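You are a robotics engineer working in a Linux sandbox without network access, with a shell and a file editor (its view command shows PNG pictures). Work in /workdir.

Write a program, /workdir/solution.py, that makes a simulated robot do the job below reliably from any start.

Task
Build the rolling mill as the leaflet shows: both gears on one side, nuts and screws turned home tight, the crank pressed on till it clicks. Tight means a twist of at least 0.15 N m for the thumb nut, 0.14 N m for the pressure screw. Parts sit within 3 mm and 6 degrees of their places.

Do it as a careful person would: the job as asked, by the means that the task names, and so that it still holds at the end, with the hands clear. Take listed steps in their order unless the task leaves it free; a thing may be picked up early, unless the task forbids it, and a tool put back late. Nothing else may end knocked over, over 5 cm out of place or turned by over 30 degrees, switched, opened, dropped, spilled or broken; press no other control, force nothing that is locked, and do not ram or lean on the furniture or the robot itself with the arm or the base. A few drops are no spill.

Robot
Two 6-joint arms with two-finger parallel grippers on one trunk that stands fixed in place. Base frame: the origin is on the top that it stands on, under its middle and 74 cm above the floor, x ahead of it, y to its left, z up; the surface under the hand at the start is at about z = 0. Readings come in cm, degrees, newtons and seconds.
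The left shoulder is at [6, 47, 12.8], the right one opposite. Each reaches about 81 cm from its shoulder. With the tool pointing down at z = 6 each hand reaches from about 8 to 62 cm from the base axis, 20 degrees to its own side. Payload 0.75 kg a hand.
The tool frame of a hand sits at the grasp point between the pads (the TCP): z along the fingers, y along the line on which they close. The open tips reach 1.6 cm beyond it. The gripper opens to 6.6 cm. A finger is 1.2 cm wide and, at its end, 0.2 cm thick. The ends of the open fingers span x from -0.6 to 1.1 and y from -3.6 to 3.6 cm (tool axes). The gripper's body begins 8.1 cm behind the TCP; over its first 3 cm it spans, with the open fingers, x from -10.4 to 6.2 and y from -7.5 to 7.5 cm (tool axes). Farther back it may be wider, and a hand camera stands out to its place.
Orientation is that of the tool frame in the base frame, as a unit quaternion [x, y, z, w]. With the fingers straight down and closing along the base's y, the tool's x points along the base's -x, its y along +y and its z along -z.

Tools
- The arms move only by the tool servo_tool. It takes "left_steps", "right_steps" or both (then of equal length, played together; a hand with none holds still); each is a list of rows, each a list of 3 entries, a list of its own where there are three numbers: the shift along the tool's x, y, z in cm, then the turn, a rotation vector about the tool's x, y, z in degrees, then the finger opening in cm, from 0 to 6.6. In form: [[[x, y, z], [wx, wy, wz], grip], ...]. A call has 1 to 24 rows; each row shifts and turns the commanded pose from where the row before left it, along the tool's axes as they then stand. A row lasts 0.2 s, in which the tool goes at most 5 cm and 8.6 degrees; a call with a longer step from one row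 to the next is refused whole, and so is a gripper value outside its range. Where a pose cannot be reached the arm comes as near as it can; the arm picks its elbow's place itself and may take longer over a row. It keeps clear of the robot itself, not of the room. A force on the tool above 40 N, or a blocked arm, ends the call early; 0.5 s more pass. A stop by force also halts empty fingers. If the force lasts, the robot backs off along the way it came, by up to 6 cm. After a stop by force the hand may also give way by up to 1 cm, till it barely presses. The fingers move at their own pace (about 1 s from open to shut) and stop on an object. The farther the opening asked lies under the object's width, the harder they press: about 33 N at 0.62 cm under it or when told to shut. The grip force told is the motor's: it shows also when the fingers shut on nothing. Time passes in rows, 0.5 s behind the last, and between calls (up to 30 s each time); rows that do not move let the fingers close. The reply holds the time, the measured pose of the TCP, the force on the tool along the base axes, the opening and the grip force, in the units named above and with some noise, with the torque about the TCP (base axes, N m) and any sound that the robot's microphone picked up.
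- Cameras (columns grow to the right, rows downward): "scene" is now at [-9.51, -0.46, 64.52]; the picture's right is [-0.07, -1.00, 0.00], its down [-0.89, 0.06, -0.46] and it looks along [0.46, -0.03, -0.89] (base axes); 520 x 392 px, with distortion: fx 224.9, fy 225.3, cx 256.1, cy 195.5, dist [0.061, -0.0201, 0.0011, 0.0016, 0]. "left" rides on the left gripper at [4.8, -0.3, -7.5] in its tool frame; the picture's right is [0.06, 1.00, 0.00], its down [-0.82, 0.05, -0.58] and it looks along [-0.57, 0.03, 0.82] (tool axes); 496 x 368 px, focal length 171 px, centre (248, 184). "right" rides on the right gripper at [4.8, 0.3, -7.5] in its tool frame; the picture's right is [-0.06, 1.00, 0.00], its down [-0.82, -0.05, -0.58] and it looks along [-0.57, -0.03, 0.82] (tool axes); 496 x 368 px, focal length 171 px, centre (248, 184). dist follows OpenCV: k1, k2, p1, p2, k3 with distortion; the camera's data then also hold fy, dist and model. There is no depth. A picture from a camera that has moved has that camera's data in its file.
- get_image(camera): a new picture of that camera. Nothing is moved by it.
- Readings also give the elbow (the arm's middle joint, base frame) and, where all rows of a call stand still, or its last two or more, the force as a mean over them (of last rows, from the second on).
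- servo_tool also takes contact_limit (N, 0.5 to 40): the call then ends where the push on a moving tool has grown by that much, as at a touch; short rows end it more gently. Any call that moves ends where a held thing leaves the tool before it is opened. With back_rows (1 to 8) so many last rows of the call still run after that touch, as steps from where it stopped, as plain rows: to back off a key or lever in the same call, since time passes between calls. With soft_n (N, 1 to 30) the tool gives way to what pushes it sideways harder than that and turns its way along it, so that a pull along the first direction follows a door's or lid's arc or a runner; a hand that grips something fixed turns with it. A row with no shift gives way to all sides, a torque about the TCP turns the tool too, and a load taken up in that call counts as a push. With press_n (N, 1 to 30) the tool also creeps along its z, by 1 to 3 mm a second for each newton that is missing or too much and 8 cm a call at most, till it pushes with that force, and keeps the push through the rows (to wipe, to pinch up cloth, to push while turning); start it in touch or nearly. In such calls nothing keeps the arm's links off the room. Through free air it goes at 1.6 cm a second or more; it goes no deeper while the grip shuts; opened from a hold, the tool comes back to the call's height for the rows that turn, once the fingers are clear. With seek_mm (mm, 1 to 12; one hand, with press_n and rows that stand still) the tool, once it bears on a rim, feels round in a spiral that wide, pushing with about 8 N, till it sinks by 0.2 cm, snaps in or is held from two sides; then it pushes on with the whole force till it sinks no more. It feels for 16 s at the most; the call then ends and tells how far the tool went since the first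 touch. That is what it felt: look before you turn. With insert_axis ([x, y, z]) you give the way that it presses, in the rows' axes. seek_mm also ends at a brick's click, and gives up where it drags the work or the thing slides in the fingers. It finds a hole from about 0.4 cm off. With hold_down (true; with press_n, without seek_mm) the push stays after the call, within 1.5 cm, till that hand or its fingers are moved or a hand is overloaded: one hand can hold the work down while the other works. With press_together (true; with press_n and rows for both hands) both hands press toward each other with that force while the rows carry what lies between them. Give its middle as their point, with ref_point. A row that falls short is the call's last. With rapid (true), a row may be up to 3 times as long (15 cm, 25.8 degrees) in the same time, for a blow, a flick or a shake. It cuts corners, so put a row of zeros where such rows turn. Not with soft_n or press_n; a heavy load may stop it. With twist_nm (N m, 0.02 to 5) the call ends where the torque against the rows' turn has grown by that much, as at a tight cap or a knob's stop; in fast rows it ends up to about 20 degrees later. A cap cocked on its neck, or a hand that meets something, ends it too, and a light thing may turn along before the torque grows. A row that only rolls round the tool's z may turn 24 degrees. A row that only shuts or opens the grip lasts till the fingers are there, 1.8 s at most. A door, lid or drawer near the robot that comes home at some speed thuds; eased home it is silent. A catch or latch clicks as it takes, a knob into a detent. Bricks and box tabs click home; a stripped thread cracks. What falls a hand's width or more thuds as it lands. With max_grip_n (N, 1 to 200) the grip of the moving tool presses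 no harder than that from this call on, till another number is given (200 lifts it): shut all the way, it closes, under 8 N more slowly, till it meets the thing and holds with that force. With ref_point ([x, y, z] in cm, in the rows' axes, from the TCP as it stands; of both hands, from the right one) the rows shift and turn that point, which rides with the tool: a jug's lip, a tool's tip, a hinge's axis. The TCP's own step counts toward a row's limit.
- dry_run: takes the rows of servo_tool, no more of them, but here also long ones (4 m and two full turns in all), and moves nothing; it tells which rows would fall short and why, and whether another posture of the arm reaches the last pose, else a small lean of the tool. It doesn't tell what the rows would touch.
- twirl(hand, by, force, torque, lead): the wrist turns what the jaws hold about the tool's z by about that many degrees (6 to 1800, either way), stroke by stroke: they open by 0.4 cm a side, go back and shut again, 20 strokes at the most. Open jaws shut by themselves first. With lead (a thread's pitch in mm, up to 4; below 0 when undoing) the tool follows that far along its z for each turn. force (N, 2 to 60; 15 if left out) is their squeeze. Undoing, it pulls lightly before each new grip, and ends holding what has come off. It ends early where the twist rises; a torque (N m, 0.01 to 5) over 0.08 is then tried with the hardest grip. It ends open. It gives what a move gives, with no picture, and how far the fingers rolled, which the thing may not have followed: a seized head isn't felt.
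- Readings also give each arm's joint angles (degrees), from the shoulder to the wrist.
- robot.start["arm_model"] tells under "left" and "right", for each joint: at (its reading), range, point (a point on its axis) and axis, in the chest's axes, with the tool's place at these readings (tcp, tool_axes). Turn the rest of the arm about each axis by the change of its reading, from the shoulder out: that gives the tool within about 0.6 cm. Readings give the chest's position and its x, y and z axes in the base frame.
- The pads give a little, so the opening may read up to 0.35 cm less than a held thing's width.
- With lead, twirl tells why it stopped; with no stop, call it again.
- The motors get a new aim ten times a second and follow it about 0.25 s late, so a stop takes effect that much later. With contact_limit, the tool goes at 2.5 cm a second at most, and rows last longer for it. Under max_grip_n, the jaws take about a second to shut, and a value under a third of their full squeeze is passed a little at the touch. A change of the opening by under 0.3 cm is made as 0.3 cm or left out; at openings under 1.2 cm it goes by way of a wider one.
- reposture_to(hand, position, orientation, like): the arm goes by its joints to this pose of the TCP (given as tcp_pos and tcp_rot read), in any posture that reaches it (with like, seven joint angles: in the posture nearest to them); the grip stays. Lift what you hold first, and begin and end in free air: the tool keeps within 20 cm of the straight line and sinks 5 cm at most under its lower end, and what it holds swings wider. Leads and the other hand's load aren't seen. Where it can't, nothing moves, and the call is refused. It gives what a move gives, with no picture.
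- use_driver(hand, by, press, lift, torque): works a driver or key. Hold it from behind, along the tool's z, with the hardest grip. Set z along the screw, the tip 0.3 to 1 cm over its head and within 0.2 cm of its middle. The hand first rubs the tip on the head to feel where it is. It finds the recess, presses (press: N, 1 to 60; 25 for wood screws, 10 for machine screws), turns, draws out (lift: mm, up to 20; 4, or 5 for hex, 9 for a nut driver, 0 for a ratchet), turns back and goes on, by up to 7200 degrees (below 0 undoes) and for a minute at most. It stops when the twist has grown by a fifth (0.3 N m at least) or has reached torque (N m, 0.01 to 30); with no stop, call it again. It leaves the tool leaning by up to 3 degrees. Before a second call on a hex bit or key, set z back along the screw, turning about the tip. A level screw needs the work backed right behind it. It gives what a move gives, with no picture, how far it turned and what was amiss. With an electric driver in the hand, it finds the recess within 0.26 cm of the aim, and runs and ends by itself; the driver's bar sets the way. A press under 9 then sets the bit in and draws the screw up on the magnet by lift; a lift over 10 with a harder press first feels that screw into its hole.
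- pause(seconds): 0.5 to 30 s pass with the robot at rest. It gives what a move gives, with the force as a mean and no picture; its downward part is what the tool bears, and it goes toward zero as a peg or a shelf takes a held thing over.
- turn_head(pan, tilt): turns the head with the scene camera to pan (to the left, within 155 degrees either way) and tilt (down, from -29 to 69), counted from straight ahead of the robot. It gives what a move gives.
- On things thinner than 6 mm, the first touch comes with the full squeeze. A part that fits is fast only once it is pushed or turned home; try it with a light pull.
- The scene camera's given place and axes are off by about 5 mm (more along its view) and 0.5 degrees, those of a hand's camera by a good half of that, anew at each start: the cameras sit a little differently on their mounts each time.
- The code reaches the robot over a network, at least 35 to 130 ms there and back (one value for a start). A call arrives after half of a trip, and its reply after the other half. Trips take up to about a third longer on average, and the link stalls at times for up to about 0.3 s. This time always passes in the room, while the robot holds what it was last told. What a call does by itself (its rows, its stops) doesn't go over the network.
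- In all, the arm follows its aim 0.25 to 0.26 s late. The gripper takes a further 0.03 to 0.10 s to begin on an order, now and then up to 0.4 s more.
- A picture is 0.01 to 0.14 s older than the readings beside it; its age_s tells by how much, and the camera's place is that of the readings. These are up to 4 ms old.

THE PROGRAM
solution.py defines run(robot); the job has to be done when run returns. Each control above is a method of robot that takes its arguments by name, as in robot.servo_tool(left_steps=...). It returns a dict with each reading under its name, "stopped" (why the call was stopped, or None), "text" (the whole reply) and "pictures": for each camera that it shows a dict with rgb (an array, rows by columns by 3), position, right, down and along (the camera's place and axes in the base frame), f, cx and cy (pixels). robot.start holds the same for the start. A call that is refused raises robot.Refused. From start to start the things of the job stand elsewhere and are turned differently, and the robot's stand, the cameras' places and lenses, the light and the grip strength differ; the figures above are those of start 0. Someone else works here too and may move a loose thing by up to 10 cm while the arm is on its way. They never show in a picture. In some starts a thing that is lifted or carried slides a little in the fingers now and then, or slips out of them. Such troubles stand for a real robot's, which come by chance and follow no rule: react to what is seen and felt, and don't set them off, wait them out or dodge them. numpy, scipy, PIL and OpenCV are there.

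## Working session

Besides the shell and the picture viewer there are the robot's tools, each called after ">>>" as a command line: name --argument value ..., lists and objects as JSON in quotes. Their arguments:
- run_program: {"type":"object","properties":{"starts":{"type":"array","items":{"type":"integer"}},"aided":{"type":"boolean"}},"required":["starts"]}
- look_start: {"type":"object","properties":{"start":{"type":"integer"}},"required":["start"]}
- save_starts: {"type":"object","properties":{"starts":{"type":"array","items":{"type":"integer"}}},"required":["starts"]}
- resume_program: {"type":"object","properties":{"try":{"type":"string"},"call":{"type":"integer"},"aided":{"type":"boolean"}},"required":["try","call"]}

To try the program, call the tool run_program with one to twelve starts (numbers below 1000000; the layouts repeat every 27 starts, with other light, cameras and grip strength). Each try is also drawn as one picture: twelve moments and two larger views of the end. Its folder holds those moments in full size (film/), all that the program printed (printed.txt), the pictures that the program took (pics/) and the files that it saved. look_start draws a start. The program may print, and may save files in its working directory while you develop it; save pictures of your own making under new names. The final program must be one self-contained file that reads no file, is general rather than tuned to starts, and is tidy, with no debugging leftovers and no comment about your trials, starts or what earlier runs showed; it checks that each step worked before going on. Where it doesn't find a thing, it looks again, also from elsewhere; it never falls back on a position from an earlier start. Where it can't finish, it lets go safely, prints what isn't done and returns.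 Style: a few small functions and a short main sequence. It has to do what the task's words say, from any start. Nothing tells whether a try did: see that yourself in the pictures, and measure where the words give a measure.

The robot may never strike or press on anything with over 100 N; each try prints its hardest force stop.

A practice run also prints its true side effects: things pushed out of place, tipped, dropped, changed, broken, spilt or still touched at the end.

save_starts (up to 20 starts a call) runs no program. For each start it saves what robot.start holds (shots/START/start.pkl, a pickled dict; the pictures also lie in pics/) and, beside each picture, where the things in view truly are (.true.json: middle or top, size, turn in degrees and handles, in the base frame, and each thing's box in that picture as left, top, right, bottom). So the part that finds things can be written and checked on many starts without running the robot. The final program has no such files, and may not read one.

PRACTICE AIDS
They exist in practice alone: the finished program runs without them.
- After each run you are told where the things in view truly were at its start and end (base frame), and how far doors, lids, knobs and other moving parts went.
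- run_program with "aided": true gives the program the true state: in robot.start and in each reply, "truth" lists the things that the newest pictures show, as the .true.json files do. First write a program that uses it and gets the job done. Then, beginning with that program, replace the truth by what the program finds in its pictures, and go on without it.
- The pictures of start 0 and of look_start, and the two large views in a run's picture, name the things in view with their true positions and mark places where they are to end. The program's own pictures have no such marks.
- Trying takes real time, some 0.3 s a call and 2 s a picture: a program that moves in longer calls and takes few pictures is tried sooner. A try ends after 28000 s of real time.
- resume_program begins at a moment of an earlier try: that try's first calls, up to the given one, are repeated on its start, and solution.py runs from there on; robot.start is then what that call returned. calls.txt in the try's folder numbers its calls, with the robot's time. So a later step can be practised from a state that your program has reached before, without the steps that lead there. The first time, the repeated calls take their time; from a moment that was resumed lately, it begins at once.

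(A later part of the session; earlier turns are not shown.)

```bash
cd /workdir; cat src/a_geom.py src/b_models.py
```

```text
"""Builds the rolling mill with two arms. Lengths are in cm; poses are 4x4 matrices."""
from collections import namedtuple
from functools import lru_cache
from itertools import islice, product

import cv2
import numpy as np
from scipy import ndimage
from scipy.optimize import least_squares
from scipy.spatial import ConvexHull
from scipy.spatial.transform import Rotation

# ---------------------------------------------------------------- geometry

X, Y, Z = np.eye(3)
RNG = np.random.default_rng(0)


class Trouble(Exception):
    """A step did not work."""


def norm(v):
    return np.linalg.norm(v, axis=-1)


def unit(v):
    return np.asarray(v, float) / np.maximum(norm(v), 1e-12)[..., None]


def angle(a, b):
    return np.degrees(np.arccos(np.clip(unit(a) @ unit(b), -1, 1)))


def pose(p=(0, 0, 0), R=np.eye(3)):
    T = np.eye(4)
    T[:3, :3], T[:3, 3] = R, p
    return T


def twist(d):
    """The pose for a shift and a rotation vector."""
    return pose(d[:3], cv2.Rodrigues(np.array(d[3:], float))[0])


def untwist(T):
    return np.r_[T[:3, 3], Rotation.from_matrix(T[:3, :3]).as_rotvec()]


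def shift(x=0, y=0, z=0):
    return pose([x, y, z])


def turn(x=0, y=0, z=0):
    return twist(np.radians([0, 0, 0, x, y, z]))


def inv(T):
    return pose(-T[:3, :3].T @ T[:3, 3], T[:3, :3].T)


def move(T, points):
    return np.asarray(points, float) @ T[:3, :3].T + T[:3, 3]


def spins(axis, step):
    return [turn(*axis * a) for a in range(0, 360, step)]


def axes(p, z, y):
    """The pose at p with this z axis and its y axis as near to y as can be."""
    x = unit(np.cross(y, z))
    return pose(p, np.c_[x, np.cross(unit(z), x), unit(z)])


def box(xs, ys, zs):
    return np.array([[x, y, z] for x in xs for y in ys for z in zs], float)


def prism(polygon, span, axis):
    return np.vstack([np.insert(np.array(polygon, float), axis, s, 1) for s in span])


def rod(radii, span, axis=2, at=(0, 0), sides=20):
    a = np.arange(sides) * 2 * np.pi / sides
    ring = np.c_[np.cos(a), np.sin(a)] * 2 / (1 + np.cos(np.pi / sides))
    return np.vstack([prism(ring * r + at, [s], axis) for r, s in zip(np.broadcast_to(radii, len(span)), span)])


def mirrored(solids, axis):
    return solids + [s * (1 - 2 * np.eye(3)[axis]) for s in solids]


class Shape:
    """A union of convex solids, each of one colour, with points sampled along its edges."""

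    def __init__(self, solids, colours=0, step=.2):
        self.solids, self.corners, self.colours = solids, np.vstack(solids), np.broadcast_to(colours, len(solids))
        self.centre = (self.corners.min(0) + self.corners.max(0)) / 2
        self.radius = norm(self.corners - self.centre).max()
        self.planes, rows = [], []
        for corners in solids:
            hull = ConvexHull(corners)
            normals = hull.equations[:, :3]
            self.planes.append(np.unique(hull.equations.round(5), axis=0))
            for (f, k), g in np.ndenumerate(hull.neighbors):
                if g > f and normals[f] @ normals[g] < .9999:
                    a, b = corners[np.delete(hull.simplices[f], k)]
                    n = max(1, round(norm(b - a) / step))
                    rows += [[a + (i + .5) / n * (b - a), unit(b - a), normals[f], normals[g]] for i in range(n)]
        p, t, n1, n2 = np.array(rows).transpose(1, 0, 2)
        cos = (n1 * n2).sum(1)[:, None]
        d1, d2 = .02 * unit(cos * n1 - n2), .02 * unit(cos * n2 - n1)
        c1, c2, e1, e2 = (self.depth(p + d) > 0 for d in (d1 + n1 / 200, d2 + n2 / 200, n1 / 40 - d1, n2 / 40 - d2))
        keep = (~c1 & ~c2) | (~c1 & e1) | (~c2 & e2)
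        self.edges = np.stack([p, t, n1, n2], 1)[keep]
        self.skin = np.vstack([self.corners, self.edges[:, 0]])
        self.girth = len(self.seen_from(self.centre + [20, 30, 60])[0])

    def depth(self, points):
        """How deep each point lies inside (negative outside)."""
        return np.max([-(points @ q[:, :3].T + q[:, 3]).max(1) for q in self.planes], 0)

    def hides(self, eye, points):
        points, hit = np.asarray(points), np.zeros(len(points), bool)
        for q in self.planes:
            rate = (points - eye) @ q[:, :3].T
            t = -(q[:, :3] @ eye + q[:, 3] + .015) / np.where(np.abs(rate) < 1e-9, 1e-9, rate)
            hit |= np.where(rate < 0, t, 0).max(1).clip(0) < np.where(rate >= 0, t, 1).min(1).clip(max=1)
        return hit

    def seen_from(self, eye):
        """The edge samples that show from there, and which of them are rims."""
        p, _, n1, n2 = self.edges.transpose(1, 0, 2)
        a, b = (n1 * (eye - p)).sum(1), (n2 * (eye - p)).sum(1)
        k = np.flatnonzero((a * b < 0) | (((n1 * n2).sum(1) < .7) & (np.maximum(a, b) > 0)))
        k = k[~self.hides(eye, p[k])]
        return self.edges[k], (a * b < 0)[k]


# ---------------------------------------------------------------- the kit and the hand

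def flanges(z0, z1):
    return mirrored(mirrored([box([1.555, 1.9], [1.07, 1.35], [z0, z1])], 1), 0)


def bearing_solids():
    groove = [(0, .92), (.39, 1.02), (.68, 1.31), (.78, 1.7)]
    wall = [(.78, 0), (1.555, 0), (1.555, 3.4), (1.03, 3.4), (.78, 3.1)]
    halves = [wall] + [[(p[0], 0), (q[0], 0), p, q] for p, q in zip(groove, groove[1:])]
    return mirrored([prism(h, [-1.35, 1.35], 1) for h in halves], 0) + flanges(0, 3.4)


def roller_solids(end):
    return [rod(1.7, [-2.9, 2.9], 1), rod(.75, [end, 6.08], 1, sides=14), rod(1.77, [6.08, 7.22], 1)]


def frame_solids():
    rounding = ((0, .35), (.1, .1), (.35, 0), (1.05, 0), (1.3, .1), (1.4, .35))
    plate = np.vstack([box([e - 7.5, 7.5 - e], [e - 6.6, 6.6 - e], [z]) for z, e in rounding])
    cheek = [box([-3.58, 3.58], [3.43, 5.37], [1.4, 7])] + mirrored([box([1.62, 3.58], [3.43, 5.37], [7, 15.6])], 0)
    pins = [rod(.3 if x * y < 0 else .25, [15.6, 17.8 if x * y < 0 else 16.6], 2, (x, y), 10)
            for x in (-2.6, 2.6) for y in (-4.4, 4.4)]
    return [plate, box([-3, 3], [-3.43, 3.43], [1.4, 5.2])] + mirrored(cheek, 1) + pins


def cradles():
    return mirrored([box([x + s * .85, x + s * 1.55], [3.6, 5.2], [.8, 3.2]) for x in (-8.5, -2) for s in (-1, 1)], 1)


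TABLE, WOOD, BRONZE, BRASS, BLACK, PALE, RED, TEAL = range(8)
SHAPES = {
    'table': Shape([box([-7, 80], [-62, 62], [-3, 0])], TABLE, 20),
    'frame': Shape(frame_solids(), [TEAL] * 8 + [PALE] * 4, .3),
    'fittings board': Shape([box([-13, 13], [-10.5, 10.5], [0, .8])]
                            + [rod(1.2, [.8, 3], 2, (9.5, y), 12) for y in (.8, 7.2)], WOOD, .4),
    'roller board': Shape([box([-12, 12], [-9.5, 9.5], [0, .8])] + cradles(), WOOD, .4),
    'leaflet': Shape([prism([(-9.65, 0), (-9.35, 0), (5, 26.5), (4.7, 26.5)], [-21, 21], 1),
                      box([-9.4, 9.65], [-21, 21], [0, .3])], PALE, .6),
    'robot': Shape([rod(5, [0, 4]), rod(3.8, [4, 9]), np.vstack([rod(3, [9]), rod(3, [40], 2, (-6, 0))])] + mirrored(
        [move(shift(6, 47) @ turn(z=22.5), rod(10.6, [0, 1], sides=8)), rod([6.5, 6.5, 6], [1, 8, 16], 2, (6, 47), 12)], 1),
        BLACK, .5),
    'bearing': Shape(bearing_solids(), BRONZE, .15),
    'block': Shape([box([-1.555, 1.555], [-1.35, 1.35], [1, 2.2]), box([-.75, .75], [-1.35, 1.35], [0, 1])]
                   + flanges(1, 2.2), BLACK, .15),
    'drive roller': Shape(roller_solids(-6.17) + [rod(.56, [-7.7, -6.17], 1, sides=12)], [PALE, PALE, BLACK, PALE]),
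    'top roller': Shape(roller_solids(-5.8), [PALE, PALE, BLACK]),
    'bridge': Shape([box([-1.36, 1.36], [-3.3, 3.3], [0, 1.4])] + mirrored(
        [box([-3.6, 3.6], [3.3, 5.5], [0, 1.4]), rod(.82, [1.4, 1.8], 2, (0, 4.4), 16)], 1), [TEAL] + [TEAL, BRASS] * 2),
    'nut': Shape([rod(.8, [0, .35], sides=16), rod(1.1, [.35, 1.41], sides=16)]
                 + [rod(.3, [z, z + .03], sides=8) for z in (-.03, 1.41)], BRASS, .15),
    'screw': Shape([rod([.3, .4, .4], [0, .1, 4.8], sides=12), rod(1.5, [4.8, 5.8]), rod(1.22, [5.8, 6])],
                   [PALE, PALE, RED], .15),
    'crank': Shape([rod(1.17, [0, 2.05]), box([1, 6.75], [-.73, .73], [1.13, 1.84]),
                    rod([.8, 1.17, 1.17, .8], [1.9, 2.2, 6.95, 7.25], 2, (6, 0), 16)], [BLACK, BLACK, RED]),
}

FINGER = np.vstack([box([-.15, .88], [0, .06], [1.63]), box([-1.52, 1.67], [.38, 2.06], [-2.53])])
FINGER_ROOT = np.vstack([rod(1, [.38, 6], 1, (.9, -3.8), 12), box([-2.1], [.25, 6], [-3.2]),
                         box([-2.5, 1.9], [.2, 6], [-7])])


def fingers(opening, solids=(FINGER, FINGER_ROOT)):
    return mirrored([s + Y * opening / 2 for s in solids], 1)


@lru_cache(None)
def hand(opening):
    """What a hand can bump into things with: fingers, rail, two cameras and wrist."""
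    root = box([-2.4, 2.8], [.4, 2.7], [-5.5, -8])
    finger = [np.vstack([FINGER, box([-.25, .95], [.22], [1.6])]), np.vstack([FINGER[4:], root])]
    body = [box([-2.7, 2.7], [-7.5, 7.5], [-7.7, -12]), box([2.7, 6.3], [-1.9, 1.9], [-7.3, -11]),
            box([-11.6, -2.7], [-2.3, 2.3], [-8.3, -14]), rod(4, [-12, -23], sides=8)]
    return Shape(fingers(opening, finger) + body, BLACK, .45)


def fingertips(opening):
    """The edges of the fingers that show clearly in their own hand's camera."""
    tips = Shape(fingers(opening, [FINGER]), BLACK, .1)
    x, y, z = tips.edges[:, 0].T
    tips.edges = tips.edges[(z > -2.2) & ~((x > .9) & (np.abs(y) < opening / 2 + .39) & (z < .9))]
    return tips
```

```bash
cd /workdir; cat src/c_vision.py src/d_arm.py
```

```text
# ---------------------------------------------------------------- pictures

# A small colour model: from a pixel's hue and brightness, against the table's, to the shares of the eight materials.
COLOUR_FEATURES = np.float32([
    [-.66, -1.02, .15, -2.14, -.24, 2.08, -.43, .54, -.76, -1.68],
    [-5.58, .26, -3.41, -2.01, -2.01, -2.85, .44, -3.97, -1.71, 1.7],
    [1.7, 4.19, -3.28, 1.7, 4.33, -2.11, 7.15, -4.34, -8.34, -.98],
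    [.3, 2.56, -4, -1.13, -.14, -.8, -2.15, -2.46, -.17, -.78],
    [-.51, .3, -.3, .07, -.3, .31, .08, .46, .3, .28],
    [.12, .42, -.41, .18, .21, .03, -.2, 0, .2, -.36],
])
COLOUR_CLASSES = np.float32([
    [-2.5, 5, 3.4, -.5, -3.5, -1.7, -5.2, 2.1, -6.2, -3.9],
    [0, -2.7, -2.3, -.9, 1.2, 4.6, 2.3, -2.8, 1.6, 1.3],
    [-3.1, -1.7, -4.3, 1.4, .1, 1, -2.3, -3.8, -.1, 3.6],
    [-2.3, -4.9, -1.7, 1.3, -1.5, -2.5, -1.3, 1.9, 2.1, 1.6],
    [2.7, .6, 2.3, 1.7, -.1, 1.6, 4.6, -.2, 1.7, .7],
    [3.2, 1.9, 2.1, -4, 2.3, -.7, .7, .9, -.7, -1],
    [1.5, 1.3, -2.3, -.6, 4.6, -1, .9, -.4, -.8, -.7],
    [.5, .5, 2.9, 1.5, -3.1, -1.4, .3, 2.3, 2.4, -1.6],
])


def colour_shares(image, wood):
    r, g, b = np.float32(np.log(image + 4) - wood).reshape(-1, 3).T
    light = np.float32([1, 3 * (wood[0] - wood[2] - .4), 3 * (wood.mean() - 4.8)]) @ COLOUR_FEATURES[[0, 4, 5]]
    hidden = COLOUR_FEATURES[1:4].T @ [r - b, 2 * r - 3 * g + b, (r + g + b) / 3] + light[:, None]
    odds = np.exp(COLOUR_CLASSES @ np.tanh(hidden))
    return (odds / odds.sum(0)).reshape(8, *image.shape[:2])


def sample(image, uv):
    uv = np.asarray(uv, np.float32)
    values = cv2.remap(image, uv.reshape(len(uv), -1, 2), None, cv2.INTER_LINEAR)
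    return values.reshape(uv.shape[:-1] + image.shape[2:])


class Picture:
    """A picture with its camera's pose T; `free` marks the pixels that the hand does not cover."""

    def __init__(self, data):
        R = Rotation.from_matrix(np.c_[data['right'], data['down'], data['along']]).as_matrix()
        self.T, self.rgb = pose(data['position'], R), data['rgb']
        self.f = np.array([data['f'], data.get('fy', data['f'])])
        self.c = np.array([data['cx'], data['cy']]) - .5
        self.dist = np.array(data.get('dist', np.zeros(5)), float)
        self.smooth = cv2.GaussianBlur(self.rgb.astype(np.float32), (0, 0), .6)
        self.free = np.ones(self.rgb.shape[:2], np.uint8)
        self.shares = None

    def wood_tone(self):
        """The colour of the lit table top, against which all other colours are judged."""
        uv = self.project(np.mgrid[0:45:.5, -40:40:.5, :1].reshape(3, -1).T)[:, None]
        tone = np.log(sample(self.smooth, uv)[sample(self.free, uv) > 0] + 4)
        tone = tone[np.abs(tone[:, 0] - tone[:, 2] - .65) < .55]
        return np.median(tone[tone.mean(1) > np.percentile(tone.mean(1), 60)], 0)

    def read_colours(self, wood):
        """Nothing can be told of black parts in front of the black robot."""
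        self.shares = colour_shares(self.smooth, wood)
        self.shares[BLACK, self.silhouette(SHAPES['robot'].solids, pose()) > 0] = .5

    def project(self, points):
        p = (points - self.T[:3, 3]) @ self.T[:3, :3]
        xy = p[:, :2] / np.maximum(p[:, 2:], .1)
        if self.dist.any():
            k1, k2, p1, p2, _ = self.dist
            r = np.minimum((xy ** 2).sum(1, keepdims=True), 4)
            xy = xy * (1 + r * (k1 + r * k2) + 2 * xy @ [[p2], [p1]]) + r * [p2, p1]
        return xy * self.f + self.c

    def sees(self, points):
        return sample(self.free, self.project(points)[:, None])[:, 0] > 0

    def paint(self, shape, T):
        """The shape's colour at each pixel of a window round it (-1 beside it), and the window's corner."""
        points = move(T, shape.corners)
        uv = self.project(points).clip(-400, 900)
        corner, cuts = np.floor(uv.min(0)) - 4, np.cumsum([0] + [len(s) for s in shape.solids])
        window = np.full((np.ceil(uv.max(0)) - corner + 5).astype(int)[::-1], -1, np.int16)
        pixels = np.round((uv - corner) * 8).astype(np.int32)
        for k in np.argsort(-np.add.reduceat(norm(points - self.T[:3, 3]), cuts[:-1]) / np.diff(cuts)):
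            cv2.fillConvexPoly(window, cv2.convexHull(pixels[cuts[k]:cuts[k + 1]]), int(shape.colours[k]), shift=3)
        return window, corner

    def silhouette(self, solids, T):
        mask = np.zeros_like(self.free)
        for corners in solids:
            points = move(T, corners)
            if ((points - self.T[:3, 3]) @ self.T[:3, 2]).max() > .3:
                uv = np.round(self.project(points).clip(-3000, 3000) * 8).astype(np.int32)
                cv2.fillConvexPoly(mask, cv2.convexHull(uv), 1, shift=3)
        return mask

    def crop(self, corner, size, colours):
        """A window of the free pixels and of these colours' shares."""
        return [cv2.warpAffine(layer, np.c_[np.eye(2), -corner], tuple(map(int, size[::-1])), flags=cv2.INTER_NEAREST)
                for layer in [self.free] + [self.shares[colour] for colour in colours]]

    def votes(self, shape, T, offsets):
        """For each offset of the shape: the pixels in it that have its colour, less those that have not."""
        window, corner = self.paint(shape, T)
        centre = move(T, shape.centre)
        shifts = self.project(centre + offsets) - self.project(centre[None])
        r = min(int(np.abs(shifts).max()) + 1, 80)
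        free, *shares = self.crop(corner - r, np.add(window.shape, 2 * r), set(shape.colours))
        total = sum(cv2.matchTemplate((2 * share - 1) * free, np.float32(window == colour), cv2.TM_CCORR)
                    for colour, share in zip(set(shape.colours), shares))
        return sample(total, shifts[:, None] + r)[:, 0]

    def outline(self, shape, T, others=()):
        """The shape's visible edge points, their pixels, their outward normals there and which are rims."""
        eye = self.T[:3, 3]
        edges, rim = shape.seen_from(move(inv(T), eye))
        if not len(edges):
            return np.zeros((0, 3)), np.zeros((0, 2)), np.zeros((0, 2)), rim
        p, t, n1, n2 = edges.transpose(1, 0, 2)
        uv, along, out = (self.project(move(T, p + .05 * d)) for d in (0, t, n1 + n2))
        normals = unit(along - uv) @ [[0, 1], [-1, 0]]
        normals *= np.where((normals * (out - uv)).sum(1) < 0, -1, 1)[:, None]
        depth = (move(T, p) - eye) @ self.T[:3, 2]
        ok = (depth > 1) & (norm(along - uv) * depth > .01 * self.f[0]) & self.sees(move(T, p))
        for other in others:
            ok &= ~other.shape.hides(move(inv(other.T), eye), move(inv(other.T) @ T, p))
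        return p[ok], uv[ok], normals[ok], rim[ok]

    def nearest_edges(self, uv, normals, rim, colours, reach):
        """How far along each normal the nearest step in the picture lies, and how clear it is (0 to 1)."""
        r = max(2.5 * reach, 2)
        d = np.arange(-r - 1.5, r + 1.51, .5)
        lines = uv[:, None] + d[:, None] * normals[:, None]
        side = (normals @ [[0, 1], [-1, 0]])[:, None]
        profile = sum(sample(self.smooth, lines + k * side) for k in (-1, 0, 1)) / 3
        g = norm(profile[:, 3:-1] - profile[:, 1:-3]) * (sample(self.free, lines[:, 2:-2]) > 0)
        before, here, after = g[:, :-2], g[:, 1:-1], g[:, 2:]
        clear = (here >= after) * (here > before) * here ** 2 / (here ** 2 + 25)
        weight = np.exp(-.3 * (d[3:-3] / reach) ** 2)
        if self.shares is not None:
            own = sum(sample(self.shares[colour], lines) for colour in set(colours))
            weight = weight * (1 + 3 * rim[:, None] * (own[:, :-6] - own[:, 6:]).clip(-.2, 1))
        k = np.arange(len(uv)), (clear * weight).argmax(1)
        fine = .25 * (before - after)[k] / np.minimum((before - 2 * here + after)[k], -1e-6)
        return d[3:-3][k[1]] + fine.clip(-.5, .5), clear[k]


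Fit = namedtuple('Fit', 'T match evidence')  # match: the share of rims found; evidence: all edges found, less those missed


def fit(pictures, shape, T, spread=(2, 2, 2, .15, .15, .15), reaches=(4, 3, 2, 1.5, 1, 1), others=(), pivot=None):
    """Moves the shape from about T onto the pictures' edges. The spread of its shift and turn is along the pivot's axes."""
    P = inv(T) @ (pose(move(T, shape.centre)) if pivot is None else pivot)
    start, prior = T @ P, np.diag(1 / np.square(spread))
    for reach in reaches:
        rows = []
        for picture in pictures:
            p, uv, normals, rim = picture.outline(shape, T, others)
            if len(p):
                C, p = inv(picture.T) @ T @ P, move(inv(P), p)
                seen = move(C, p)
                a = normals * picture.f / seen[:, 2:]
                G = np.c_[a, -(a * seen[:, :2]).sum(1) / seen[:, 2]] @ C[:3, :3]
                rows.append((np.c_[G, np.cross(p, G)], *picture.nearest_edges(uv, normals, rim, shape.colours, reach), rim))
        if sum(row[3].sum() for row in rows) < 10:
            return Fit(T, 0, 0)
        J, gap, clear, rim = map(np.concatenate, zip(*rows))
        off, step = untwist(inv(start) @ T @ P), np.zeros(6)
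        for _ in range(4):
            weight = clear / (reach ** 2 + ((gap - J @ step) / .4) ** 2)
            step = np.linalg.solve(J.T @ (J * weight[:, None]) + prior, J.T @ (weight * gap) - prior @ off)
        T = T @ P @ twist(step) @ inv(P)
    miss = np.abs(gap - J @ step)
    return Fit(T, np.mean((clear * (miss < .7))[rim]), np.sum(clear * (miss < 1) - .25) / (shape.girth * len(pictures)))


def contrast(pictures, shape, T):
    """How much more of the shape's colours there is in its outline than round it, up to 1."""
    sums = np.zeros((2, 2))
    for picture in pictures:
        window, corner = picture.paint(shape, T)
        free, *shares = picture.crop(corner, window.shape, set(shape.colours))
        near, far = (cv2.dilate(np.uint8(window >= 0), np.ones((k, k), np.uint8)) for k in (3, 9))
        own = sum(share * (window == colour) for colour, share in zip(set(shape.colours), shares))
        sums += [[(mask * free * values).sum(), (mask * free).sum()]
                 for mask, values in ((window >= 0, own), (far - near, sum(shares)))]
    return np.subtract(*(sums[:, 0] / (sums[:, 1] + 1)))


def score(pictures, shape, found):
    return (found.evidence + contrast(pictures, shape, found.T)) / 2


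def lattice(reach, step):
    return np.stack(np.meshgrid(*(np.arange(-(r // step), r // step + 1) * step for r in reach)), -1).reshape(-1, 3)


def best_pose(pictures, shape, guesses, offsets, keep=4, **options):
    """Tries each guess with each offset by its colours and fits the best of them. Gives pose and score."""
    votes = np.array([sum(picture.votes(shape, T, offsets) for picture in pictures) for T in guesses])
    fits = [fit(pictures, shape, pose(offsets[votes[k].argmax()]) @ guesses[k], **options)
            for k in np.argsort(-votes.max(1))[:keep]]
    return max(((f.T, score(pictures, shape, f)) for f in fits), key=lambda found: found[1])


def colour_spots(pictures, colours, size, grid, known):
    """The places in a grid that most pictures show in these colours, the likeliest first. Known things are left out."""
    points, total, weights = grid.reshape(-1, 3), 0, 0
    for picture in pictures:
        uv = picture.project(points).reshape(len(grid), -1, 2)
        explained = picture.silhouette([move(t.T, s) for t in known for s in t.shape.solids], pose())
        weight = sample(picture.free * (1 - cv2.dilate(explained, np.ones((5, 5), np.uint8))), uv).ravel()
        weight = weight / np.maximum(norm(points - picture.T[:3, 3]), 20) ** 3
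        total, weights = total + weight * sample(picture.shares[colours].sum(0), uv).ravel(), weights + weight
    value = (total / (weights + .3 * 20. ** -3)) ** 2
    value = ndimage.gaussian_filter(value.reshape(grid.shape[:3]), size / norm(points[1] - points[0]), mode='constant')
    peaks = np.flatnonzero((value == ndimage.maximum_filter(value, 5)) & (value > .08))
    return points[peaks[np.argsort(-value.ravel()[peaks])]]

# ---------------------------------------------------------------- the arms

UPPER_ARM, FOREARM, HAND, ELBOW_OFFSET = 30.594, 30., 19.97, np.arctan(.2)
LOWEST, HIGHEST, SLACK = np.radians([[-170, -101, 24, -160, 9, -170], [170, 68, 176, 160, 124, 170], [2, 2, 9, 8, 3, 5]])
DEAD_BAND = np.radians([.15, .62, .36, .15, .18, .2])
CALIBRATION_SPREAD = np.r_[np.radians([1.2, .5, .5, 3, 2, 2.5]), .8, .6, .1, np.radians([.2, .2]),
                           .04, .04, .04, np.radians([.15, .15, .15])]
OPEN = 6.6
PAD, TIP, CAMERA = np.array([[.37, 0, .93], [.37, 0, 1.63], [4.8, 0, -7.5]])  # in the tool's axes


def about(axis, radians):
    return cv2.Rodrigues(axis * radians)[0]


def down(x, y, z, heading=0, lean=0):
    """A tool pose with the fingers down, leaning by `lean` toward `heading`, where its camera looks."""
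    return shift(x, y, z) @ turn(z=heading) @ turn(y=180 - lean)


class Arm:
    """One arm. It learns where its tool truly is, and leads each joint through its friction."""

    def __init__(self, robot, side):
        self.robot, self.side, self.sign = robot, side, 1 if side == 'left' else -1
        self.shoulder = np.add(robot.start['chest position'], robot.start['arm_model'][side]['point'][1])
        self.errors, self.sightings = np.zeros(len(CALIBRATION_SPREAD)), []
        self.note(robot.start)
        self.aim, self.goal, self.droop, self.way = self.q, self.q, np.zeros(6), np.zeros(6)
        self.grip, self.load, self.width, self.wood = OPEN, None, 0, None
        self.told_mount = self.mount = inv(self.forward(self.q)) @ Picture(robot.start['pictures'][side]).T

    # Kinematics as read from the motors.

    def forward(self, q):
        waist, forearm = about(Z, q[0]), about(Y, q[1] + q[2])
        wrist = self.elbow(q) + waist @ forearm[:, 2] * FOREARM
        R = waist @ forearm @ about(Z, q[3]) @ about(Y, q[4]) @ about(Z, q[5])
        return pose(wrist + HAND * R[:, 2], R)

    def elbow(self, q):
        return self.shoulder + about(Z, q[0]) @ about(Y, q[1] + ELBOW_OFFSET)[:, 2] * UPPER_ARM

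    def backward(self, T, near):
        """The joint angles for a tool pose, with the wrist turned like `near`."""
        x, y, z = wrist = T[:3, 3] - HAND * T[:3, 2] - self.shoulder
        bend = np.arccos(np.clip((wrist @ wrist - UPPER_ARM ** 2 - FOREARM ** 2) / (2 * UPPER_ARM * FOREARM), -1, 1))
        lift = np.arctan2(np.hypot(x, y), z) - np.arctan2(FOREARM * np.sin(bend), UPPER_ARM + FOREARM * np.cos(bend))
        R = (about(Z, np.arctan2(y, x)) @ about(Y, lift + bend)).T @ T[:3, :3]
        sign = 1 if R[0, 2] * np.cos(near[3]) + R[1, 2] * np.sin(near[3]) >= 0 else -1
        roll, pitch = np.arctan2(sign * R[1, 2], sign * R[0, 2]), sign * np.arccos(np.clip(R[2, 2], -1, 1))
        rest = (about(Z, roll) @ about(Y, pitch)).T @ R
        return np.array([np.arctan2(y, x), lift - ELBOW_OFFSET, bend + ELBOW_OFFSET, roll, pitch,
                         np.arctan2(rest[1, 0], rest[0, 0])])

    # True kinematics: the joints' zero errors, their sag and a shift of the base are added.

    def joint_errors(self, q, errors):
        reach = np.sin(q[1] + q[2])
        return errors[:6] + np.r_[0, errors[9] * (reach + np.sin(q[1] + ELBOW_OFFSET) - 1.3), errors[10] * (reach - .8), 0, 0, 0]

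    def tool_at(self, q, errors):
        return pose(errors[6:9]) @ self.forward(q + self.joint_errors(q, errors))

    def camera_at(self, q, errors):
        return self.tool_at(q, errors) @ self.mount @ twist(errors[11:])

    def joints_for(self, T, near=np.zeros(6)):
        q = self.backward(pose(-self.errors[6:9]) @ T, near)
        return q - self.joint_errors(q - self.errors[:6], self.errors)

    def within_reach(self, q, slack=0):
        """Inside the joints' ranges or no farther out than now, with the left elbow kept in from the wall."""
        inside = (np.minimum(LOWEST, self.goal - .01) + slack < q) & (q < np.maximum(HIGHEST, self.goal + .01) - slack)
        return inside.all() and self.elbow(q)[1] < max(abs(self.shoulder[1]) + 8, self.elbow(self.goal)[1] + .2)

    @property
    def tool(self):
        return self.tool_at(self.q, self.errors)

    def calibrate(self, q, camera, at):
        """Learns the errors from one more true camera pose, which was measured on a thing at `at`."""
        self.sightings.append((q, inv(camera) @ pose(at), pose(-np.array(at))))

        def misfit(errors):
            gaps = [untwist(A @ self.camera_at(joints, errors) @ B) for joints, B, A in self.sightings]
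            return np.r_[np.ravel(gaps / np.repeat([.05, .004], 3)), errors / CALIBRATION_SPREAD]
        self.errors = least_squares(misfit, self.errors, x_scale=CALIBRATION_SPREAD, loss='soft_l1', f_scale=2,
                                    max_nfev=6).x

    # Readings and pictures.

    def note(self, reply):
        self.reply, self.opening = reply, reply[self.side + '_opening']
        T = pose(reply[self.side + '_tcp_pos'], Rotation.from_quat(reply[self.side + '_tcp_rot']).as_matrix())
        self.q = self.backward(T, np.radians(reply[self.side + '_joint angles'][1:]) * -self.sign)
        return reply

    def look(self):
        picture = Picture(self.robot.get_image(camera=self.side)['pictures'][self.side])
        picture.q = self.backward(picture.T @ inv(self.told_mount), self.q)
        picture.T, picture.tool = self.camera_at(picture.q, self.errors), self.tool_at(picture.q, self.errors)
        covered = picture.silhouette(fingers(self.opening), picture.T @ inv(self.mount))
        covered[310:] = 1
        picture.free = cv2.erode(1 - covered, np.ones((5, 5), np.uint8), borderValue=0)
        self.wood = picture.wood_tone() if self.wood is None else self.wood
        picture.read_colours(self.wood)
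        return picture

    def find_mount(self):
        """Measures where the camera truly sits on the hand, from the open fingers' edges."""
        picture = self.look()
        picture.T, picture.free, picture.shares = self.mount, np.ones_like(picture.free), None
        hand, match, _ = fit([picture], fingertips(self.opening), pose(), (.3, .3, .3, .004, .004, .004),
                          (10, 8, 8, 6, 6, 4, 3, 2, 1.5, 1, 1), pivot=pose())
        self.mount = inv(hand) @ self.mount
        return match

    # Motion.

    def line(self, start, T, step):
        """Joint angles along the straight way from the joint angles `start` to the tool pose T."""
        end, begin = self.joints_for(T, start), self.tool_at(start, self.errors)[:3, 3]
        count = int(max(norm(T[:3, 3] - begin) / step, np.degrees(np.abs(end - start)).max() / min(6, 4 * step))) + 1
        path = []
        for t in np.arange(1, count + 1) / count:
            q = start + t * (end - start)
            path.append(self.joints_for(pose(begin + t * (T[:3, 3] - begin), self.tool_at(q, self.errors)[:3, :3]), q))
        return path

    def path(self, start, poses, step):
        path = [start]
        for T in poses:
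            path += self.line(path[-1], T, step)
        return path[1:]

    def rows_to(self, aim):
        """The servo rows that take the commanded pose to these joint angles."""
        start, end = self.forward(self.aim), self.forward(aim)
        d = untwist(inv(start) @ end)
        count = int(max(norm(d[:3]) / 4.9, np.degrees(norm(d[3:])) / 8.5)) + 1
        self.aim = aim
        return [[(about(d[3:], -k / count) @ d[:3] / count).tolist(), np.degrees(d[3:] / count).tolist(), self.grip]
                for k in range(count)]

    def follow(self, path, free=True, **options):
        """Moves through joint angles. After a move in free air it learns how far the arm droops."""
        rows = []
        for q in path:
            self.way = np.clip(self.way + np.degrees(q - self.goal) / .15, -1, 1)
            rows += self.rows_to(q - self.droop + DEAD_BAND * self.way)
            self.goal = q
        arrived = self.play(rows, **options)
        if free and arrived:
            self.droop, self.goal = self.droop + np.clip(self.q - self.goal, -.03, .03), self.q
        return arrived

    def play(self, rows, **options):
        """Tells whether all rows ran. After a stop, the robot has set the commanded pose to where the arm stands."""
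        for k in range(0, len(rows), 24):
            if self.note(self.robot.servo_tool(**{self.side + '_steps': rows[k:k + 24]}, **options))['stopped']:
                self.aim, self.goal, self.way = self.q, self.q, np.zeros(6)
                return False
        return True

    def go(self, *poses, step=3., **options):
        path = self.path(self.goal, poses, step)
        if not all(self.within_reach(q) for q in path):
            raise Trouble(f'the {self.side} arm cannot reach there')
        return self.follow(path, **options)

    def set_grip(self, opening, **options):
        self.grip = float(np.clip(opening, 0, OPEN))
        self.play([[[0, 0, 0], [0, 0, 0], self.grip]], **options)

    def roll(self, degrees, rate=24, **options):
        """Turns the last joint alone. Tells whether it got there."""
        count = int(abs(degrees) / rate) + 1
        self.aim, self.goal = (q + [0, 0, 0, 0, 0, np.radians(degrees)] for q in (self.aim, self.goal))
        return self.play([[[0, 0, 0], [0, 0, degrees / count], self.grip]] * count, **options)

    def twist(self):
        """The torque against a turn to the right about the fingers."""
        return -self.tool[:3, 2] @ self.reply[self.side + '_moment']

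    def offset(self, T):
        """How far the load, or else the pads, are from where the tool pose T would have them."""
        return ((self.tool - T) @ np.r_[self.load.T[:3, 3] if self.load else PAD, 1])[:3]

    def aim_at(self, T, way, tolerance=.035):
        """Comes up to a pose along `way`, again and again till the joints' friction leaves the tool on that line."""
        side = unit(np.cross(way, T[:3, 3] - self.shoulder))
        for k in range(12):
            droop = self.droop
            self.go(pose(.5 * side - 1.6 * way) @ T, pose(-.6 * way) @ T, T, step=.7)
            self.droop = droop + (self.droop - droop) * max(.35, 1 / (k + 1))
            if norm(np.cross(self.offset(T), way)) < tolerance + .004 * k and abs(self.offset(T) @ way) < .15:
                return

    def holds(self, width):
        return abs(self.opening + .1 - width) < .35

    def check_load(self):
        if self.load and not self.holds(self.width):
            kind, self.load = self.load.kind, self.load if self.opening > .3 else None
            raise Trouble(f'the {kind} has slipped')
```

```bash
cd /workdir; cat src/e_find.py src/f_plan.py
```

```text
# ---------------------------------------------------------------- finding things

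class Thing:
    def __init__(self, kind, T, score=1, shape=None):
        self.kind, self.shape, self.T, self.score = kind, shape or SHAPES[kind], T, score

    @property
    def centre(self):
        return move(self.T, self.shape.centre)

    def holds(self, points, margin=0):
        return self.shape.depth(move(inv(self.T), points)) > -margin


LEVEL = (2, 2, 2, 1e-4, 1e-4, .15)
Look = namedtuple('Look', 'colours size mark ups alike')
LOOKS = {  # the colours, size and place of a patch that marks a part; what points up at rest; turns that change nothing
    'crank': Look([RED], .9, (6, 0, 4.6), [Y, -Y], [pose()]),
    'bridge': Look([TEAL, BRASS], 2, (0, 0, .7), [Z, -Z], spins(Z, 180)),
    'drive roller': Look([PALE], 1.2, (0, 0, 0), [Z], spins(Y, 15)),
    'top roller': Look([PALE], 1.2, (0, 0, 0), [Z], spins(Y, 15)),
    'bearing': Look([BRONZE], 1, (0, 0, 1.7), [Z, -Z, X, Y], spins(Z, 180)),
    'nut': Look([BRASS], .6, (0, 0, .8), [Z, -Z, X], spins(Z, 15)),
    'block': Look([BLACK], .9, (0, 0, 1.4), [Z, -Z, X, Y, unit([.87, 0, 1])], spins(Z, 180)),
    'screw': Look([PALE, RED], .7, (0, 0, 5.3), [Z, -Z, X], spins(Z, 15)),
}


def raised(up):
    """The turn that makes this direction of a shape point up."""
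    return inv(axes((0, 0, 0), up, Y if abs(up[1]) < .5 else Z))


def distinct(kind, poses):
    """These poses without those that are turned like an earlier one."""
    alike, kept = np.array(LOOKS[kind].alike)[:, :3, :3], []
    for T in poses:
        if all((T[:3, :3] @ alike * K[:3, :3]).sum((1, 2)).max() < 2.98 for K in kept):
            kept.append(T)
    return kept


def nearest_views(pictures, point, count=5):
    seeing = [p for p in pictures if p.sees(point + box(*[[-1.3, 1.3]] * 3)).all()]
    return sorted(seeing, key=lambda p: norm(p.T[:3, 3] - point))[:count]


def identify(kind, pictures, spot, *hints):
    """The pose that best explains a spot as this kind of part: at rest, or else tilted."""
    look, shape, views = LOOKS[kind], SHAPES[kind], nearest_views(pictures, spot)
    if not views:
        return Thing(kind, pose(spot), 0)
    reach = max(1.25, 1.5 * look.size)
    offsets = lattice((reach, reach, reach), reach / 4.1)
    mark = pose(look.mark)
    rests = [distinct(kind, [pose(spot) @ S @ raised(up) @ inv(mark) for S in spins(Z, 15)]) for up in look.ups]
    found = [best_pose(views, shape, guesses, offsets, spread=LEVEL) for guesses in rests]
    T, plain = max(found, key=lambda f: f[1])
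    tilts = [F @ mark @ turn(*RNG.normal(0, 20, 3)) @ inv(mark) for F, _ in found + [(T, 0)] * 3 for _ in range(20)]
    tilted, better = max(best_pose(views, shape, tilts, offsets / 2, 6), best_pose(views, shape, [T, *hints], offsets / 4),
                         key=lambda f: f[1])
    return Thing(kind, tilted, better) if better > plain + .05 else Thing(kind, T, plain)


def find(kind, count, pictures, known):
    """Up to so many parts of a kind, among things that are known already."""
    look, found, known = LOOKS[kind], [], [thing for thing in known if thing.shape.colours[0] not in (TABLE, WOOD)]
    grid = np.mgrid[-6:52:.5, -42:42:.5, .5:7.1:.5].transpose(1, 2, 3, 0)
    for spot in colour_spots(pictures, look.colours, look.size, grid, known)[:count + 5]:
        if not any(t.holds([spot], .3)[0] and t.score > .45 for t in found):
            found.append(identify(kind, pictures, spot))
    best = []
    for thing in sorted(found, key=lambda t: -t.score):
        if thing.score > .25 and -.5 < move(thing.T, thing.shape.corners)[:, 2].min() < 1.6 and not any(other.holds([thing.centre, move(thing.T, look.mark)]).any() for other in known + best):
            best.append(thing)
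    return best[:count]


def name_rollers(rollers, pictures):
    """The drive roller is the one with a splined end."""
    if len(rollers) < 2:
        return []
    spline = Shape(SHAPES['drive roller'].solids[-1:], PALE)
    top, drive = sorted(rollers, key=lambda r: contrast(nearest_views(pictures, move(r.T, spline.centre)), spline, r.T))
    return [top, Thing('drive roller', drive.T, drive.score)]


def is_gone(thing, pictures):
    views = nearest_views(pictures, thing.centre)
    return len(views) > 1 and best_pose(views, thing.shape, [thing.T], lattice((.3, .3, 0), .1))[1] < .25


def refind(thing, pictures, doubt, **options):
    """Fits a thing that is within about so many centimetres along each axis of where it is believed to be."""
    middle = pose(thing.centre)
    guesses = [middle @ turn(*RNG.normal(0, [doubt[2], doubt[2], 3 * doubt[0] - 2 * doubt[2]])) @ inv(middle) @ thing.T for _ in range(8)]
    T, _ = best_pose(pictures, thing.shape, guesses, lattice(doubt, doubt[0] / 6), reaches=(6, 4, 3, 2, 1.5, 1), **options)
    return max((fit(pictures, thing.shape, start, **options) for start in (T, thing.T)), key=lambda f: f.match + f.evidence)


FIXTURES = {  # where to search for the big things: middle and reach of the search, and turns
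    'frame': ((18, 0), (12, 12), range(-90, 90, 10)),
    'fittings board': ((14, -23), (8, 8), range(-180, 180, 10)),
    'roller board': ((14, 23), (8, 8), range(-180, 180, 10)),
    'leaflet': ((46, 0), (8, 24), range(-36, 37, 12)),
}


def find_fixture(kind, picture):
    middle, reach, yaws = FIXTURES[kind]
    guesses = [pose(p + [*middle, 0]) @ turn(z=yaw) for p in lattice((*reach, 0), 4) for yaw in yaws]
    return Thing(kind, *best_pose([picture], SHAPES[kind], guesses, lattice((2, 2, 0), .4), 999 if kind == 'leaflet' else 8,
                                  spread=(5, 5, 1e-3, 1e-4, 1e-4, .2), reaches=(8, 6, 4, 3, 2, 1, 1)))


# ---------------------------------------------------------------- planning

class Room:
    """Tells how far something is from a set of things."""

    def __init__(self, things):
        self.things = [(thing.shape, inv(thing.T), thing.centre) for thing in things]
        self.skin = np.vstack([move(thing.T, thing.shape.skin) for thing in things])

    def distance(self, points, enough=2.):
        for shape, back, centre in self.things:
            near = points[((points - centre) ** 2).sum(1) < (shape.radius + enough) ** 2]
            if len(near):
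                enough = min(enough, -shape.depth(move(back, near)).max())
        return enough

    def gap(self, shape, T):
        skin = move(inv(T), self.skin)
        skin = skin[((skin > shape.corners.min(0) - 2) & (skin < shape.corners.max(0) + 2)).all(1)]
        return self.distance(move(T, shape.skin), -shape.depth(skin).max(initial=-2))

    def arm_gap(self, arm, q, opening, load=None):
        """For the hand, what it holds and the forearm. An arm that cannot stand so has none."""
        if not arm.within_reach(q):
            return -9
        tool = arm.tool_at(q, arm.errors)
        forearm = self.distance(np.linspace(move(tool, -HAND * Z), arm.elbow(q), 8), 6) - 4
        return min(forearm, self.gap(hand(round(opening, 1)), tool), self.gap(load.shape, tool @ load.T) if load else 2)


PINCHES = {  # where the pads meet a part, the axis along which they close and its width there
    'bearing': [((1.25, 0, 2.85), Y, 2.7), ((0, 0, .55), Y, 2.7), ((0, 0, 1.9), X, 3.11), ((0, 1.1, 2.4), X, 3.8)],
    'block': [((0, 0, 1.95), Y, 2.7), ((0, 0, 1.75), X, 3.11)],
    'drive roller': [((0, .3, 0), X, 3.4)],
    'top roller': [((0, .3, 0), X, 3.4)],
    'bridge': [((0, 0, 1.1), X, 2.72)],
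    'nut': [((0, 0, 1.05), Y, 2.2), ((0, 0, 1.65), Y, 2.2)],
    'screw': [((0, 0, 5.4), Y, 3.), ((1.1, 0, 5.4), Z, 1.2), ((0, 0, 3), Y, .8), ((0, 0, 1.2), Y, .8)],
    'crank': [((2.3, 0, 1.485), Z, .71), ((6, 0, 3.5), X, 2.34)],
}
Grip = namedtuple('Grip', 'G width cost')  # G: the tool's pose in the part's axes
Hold = namedtuple('Hold', 'cost T opening')  # T: the part's pose, of those that are alike


@lru_cache(None)
def grips(kind):
    part = Room([Thing(kind, pose())])
    ways = []
    for rank, (point, closing, width) in enumerate(PINCHES[kind]):
        for lean, flip in product(spins(Y, 10), spins(Z, 180)):
            G = axes(point, np.roll(closing, 1), closing) @ lean @ flip @ pose(-PAD)
            in_view = move(inv(G), SHAPES[kind].centre)[0].clip(-1, 1)
            eye = move(G, CAMERA)
            shank_hidden = kind == 'screw' and SHAPES[kind].hides(eye, [[0, 0, 2.8] + .4 * unit(eye * (1 - Z))])[0]
            ways.append(Grip(G, width, .7 * rank + .2 * (1 - in_view) + 1.5 * shank_hidden))
    return [grip for grip in ways if part.gap(hand(round(grip.width + .3, 1)), grip.G) > 0]


class Site:
    """Where a part lies or goes, `out` being its way out of there, and how it can be held there."""

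    def __init__(self, kind, T, out, room, spares=(.8,), alike=None):
        self.kind, self.T, self.out, self.room, self.spares, self.holds = kind, T, out, room, spares, {}
        self.poses = T @ np.array(alike or LOOKS[kind].alike)
        G, costs = np.array([grip.G for grip in grips(kind)]), np.array([grip.cost for grip in grips(kind)])
        lean = np.degrees(np.arccos(np.clip(-G[:, :3, 2] @ self.poses[:, 2, :3].T, -1, 1)))
        slope = G[:, :3, 1] @ self.poses[:, 2, :3].T
        self.costs = np.where(lean < 66, (lean / 35) ** 2 + 8 * slope ** 2 + costs[:, None], np.inf)

    def clearance(self, arm, tool, opening):
        least = 2
        for T in [tool @ shift(z=-d) for d in (0, 6, 1.5, 3.5)] + [pose(self.out * k / 3) @ tool for k in (1, 2, 3)]:
            q = arm.joints_for(T)
            least = min(least, self.room.arm_gap(arm, q, opening)) if arm.within_reach(q, SLACK) else 0
            if least < .05:
                break
        return least

    def hold(self, arm, k):
        """The best way for this arm to hold the part here in its grip number k."""
        if (arm, k) not in self.holds:
            grip, best, ways = grips(self.kind)[k], Hold(np.inf, None, 0), []
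            for T, cost in zip(self.poses[self.costs[k] < 9], self.costs[k][self.costs[k] < 9]):
                q = arm.joints_for(pose(self.out) @ T @ grip.G)
                if arm.within_reach(q, SLACK):
                    strain = 3 * np.exp((SLACK - np.minimum(q - LOWEST, HIGHEST - q)) / .12).sum() + (q[5] / 6) ** 2
                    ways.append(Hold(cost + strain, T, 0))
            for way in sorted(ways, key=lambda w: w.cost):
                for n, spare in enumerate(self.spares):
                    if way.cost + .3 * n < best.cost - .1:
                        gap = self.clearance(arm, way.T @ grip.G, grip.width + spare)
                        cost = way.cost + .3 * n + 5 * max(.35 - gap, 0) if gap >= .05 else np.inf
                        best = min(best, Hold(cost, way.T, grip.width + spare), key=lambda h: h.cost)
            self.holds[arm, k] = best
        return self.holds[arm, k]


Carry = namedtuple('Carry', 'cost arm grip start end', defaults=[None] * 4)


def plan_carry(arms, first, second, limit):
    """The best arm and grip that fit both sites, if any cost less than the limit."""
    best, ahead = Carry(limit), second.costs.min(1)
    bounds = first.costs.min(1) + ahead
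    for k, arm in product(np.argsort(bounds), arms):
        if bounds[k] < best.cost and first.hold(arm, k).cost + ahead[k] < best.cost:
            cost = first.hold(arm, k).cost + second.hold(arm, k).cost
            if cost < best.cost:
                best = Carry(cost, arm, grips(first.kind)[k], first.hold(arm, k), second.hold(arm, k))
    return best


def free_spots(kind, room, near):
    """Spots of the bare table with room for such a part, those near a point first."""
    ring = rod([0, 2, 2 + SHAPES[kind].radius], [3, 3, 3], sides=10)
    spots = [p for p in lattice((21, 36, 0), 1.5) + [24, 0, 0] if room.distance(ring + p, 3) > 2.4]
    return sorted(spots, key=lambda p: norm(p - near))[:80]


def lying(shape, T):
    """The pose, turned like T, in which a shape touches the table with its middle over the origin."""
    return pose(-np.r_[move(T, shape.centre)[:2], move(T, shape.corners)[:, 2].min()]) @ T


def resting_places(kind, room, near):
    """Poses on free spots, the upright ones first."""
    spots = free_spots(kind, room, near)
    for up in [up for up in LOOKS[kind].ups if up[2] >= 0 and not (kind == 'screw' and up[2])]:
        rest = lying(SHAPES[kind], raised(up))
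        yield from (pose(spots[k // 2]) @ turn(z=k * 137.5) @ rest for k in range(2 * len(spots)))


def plan_stopover(arms, source, goal, limit):
    """The best carry to a place on the table from where the part can go on to its goal, or at least lies more upright."""
    best, patience = Carry(limit), np.inf
    for T in resting_places(source.kind, source.room, goal.T[:3, 3]):
        site, patience = Site(source.kind, T, 3 * Z, source.room, (1.4,)), patience - 1
        onward = plan_carry(arms, goal, site, min(best.cost, 20))
        there = plan_carry(arms, source, site, best.cost - onward.cost)
        if there.arm and (onward.arm or T[2, 2] > source.T[2, 2] + .3):
            best = there._replace(cost=there.cost + onward.cost)
            patience = min(patience, 20) if onward.arm else patience
        if patience == 0:
            break
    return best


def plan_way(arm, room, goal, opening, load):
    """Tool poses that lead the arm to the goal clear of everything: over the top, if need be after random side steps."""
    start = arm.tool_at(arm.goal, arm.errors)
    ends = [(T[:3, 3], room.arm_gap(arm, arm.joints_for(T, q), opening, load)) for T, q in ((start, arm.goal), (goal, np.zeros(6)))]

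    def clear(first, *poses):
        path = arm.path(arm.joints_for(first), poses, 1.2)
        for q in RNG.permutation(path):
            p = arm.tool_at(q, arm.errors)[:3, 3]
            if room.arm_gap(arm, q, opening, load) < min([1.3] + [max(g, -1) - .15 + norm(p - at) / 8 for at, g in ends]):
                return False
        return True

    trees = [[start]], [[goal]]
    for _ in range(25 if ends[1][1] > -.3 else 0):
        there, back = trees[0][-1], trees[1][-1]
        for z in np.arange(min(there[-1][2, 3], back[-1][2, 3]), 36, 3):
            top = [shift(z=z - T[2, 3]) @ T for T in (there[-1], back[-1]) if z > T[2, 3] + 1]
            if clear(there[-1], *top, back[-1]):
                return there[1:] + top + back[::-1]
        for ways in trees:
            for way in [ways[k] for k in RNG.integers(len(ways), size=30)]:
                via = pose(RNG.normal(2 * Z + 3 * unit(arm.shoulder - way[-1][:3, 3]), 3)) @ way[-1] @ turn(*RNG.normal(0, 8, 3))
                if clear(way[-1], via):
                    ways.append(way + [via])
                    break
    raise Trouble(f'the {arm.side} arm has no clear way')
```

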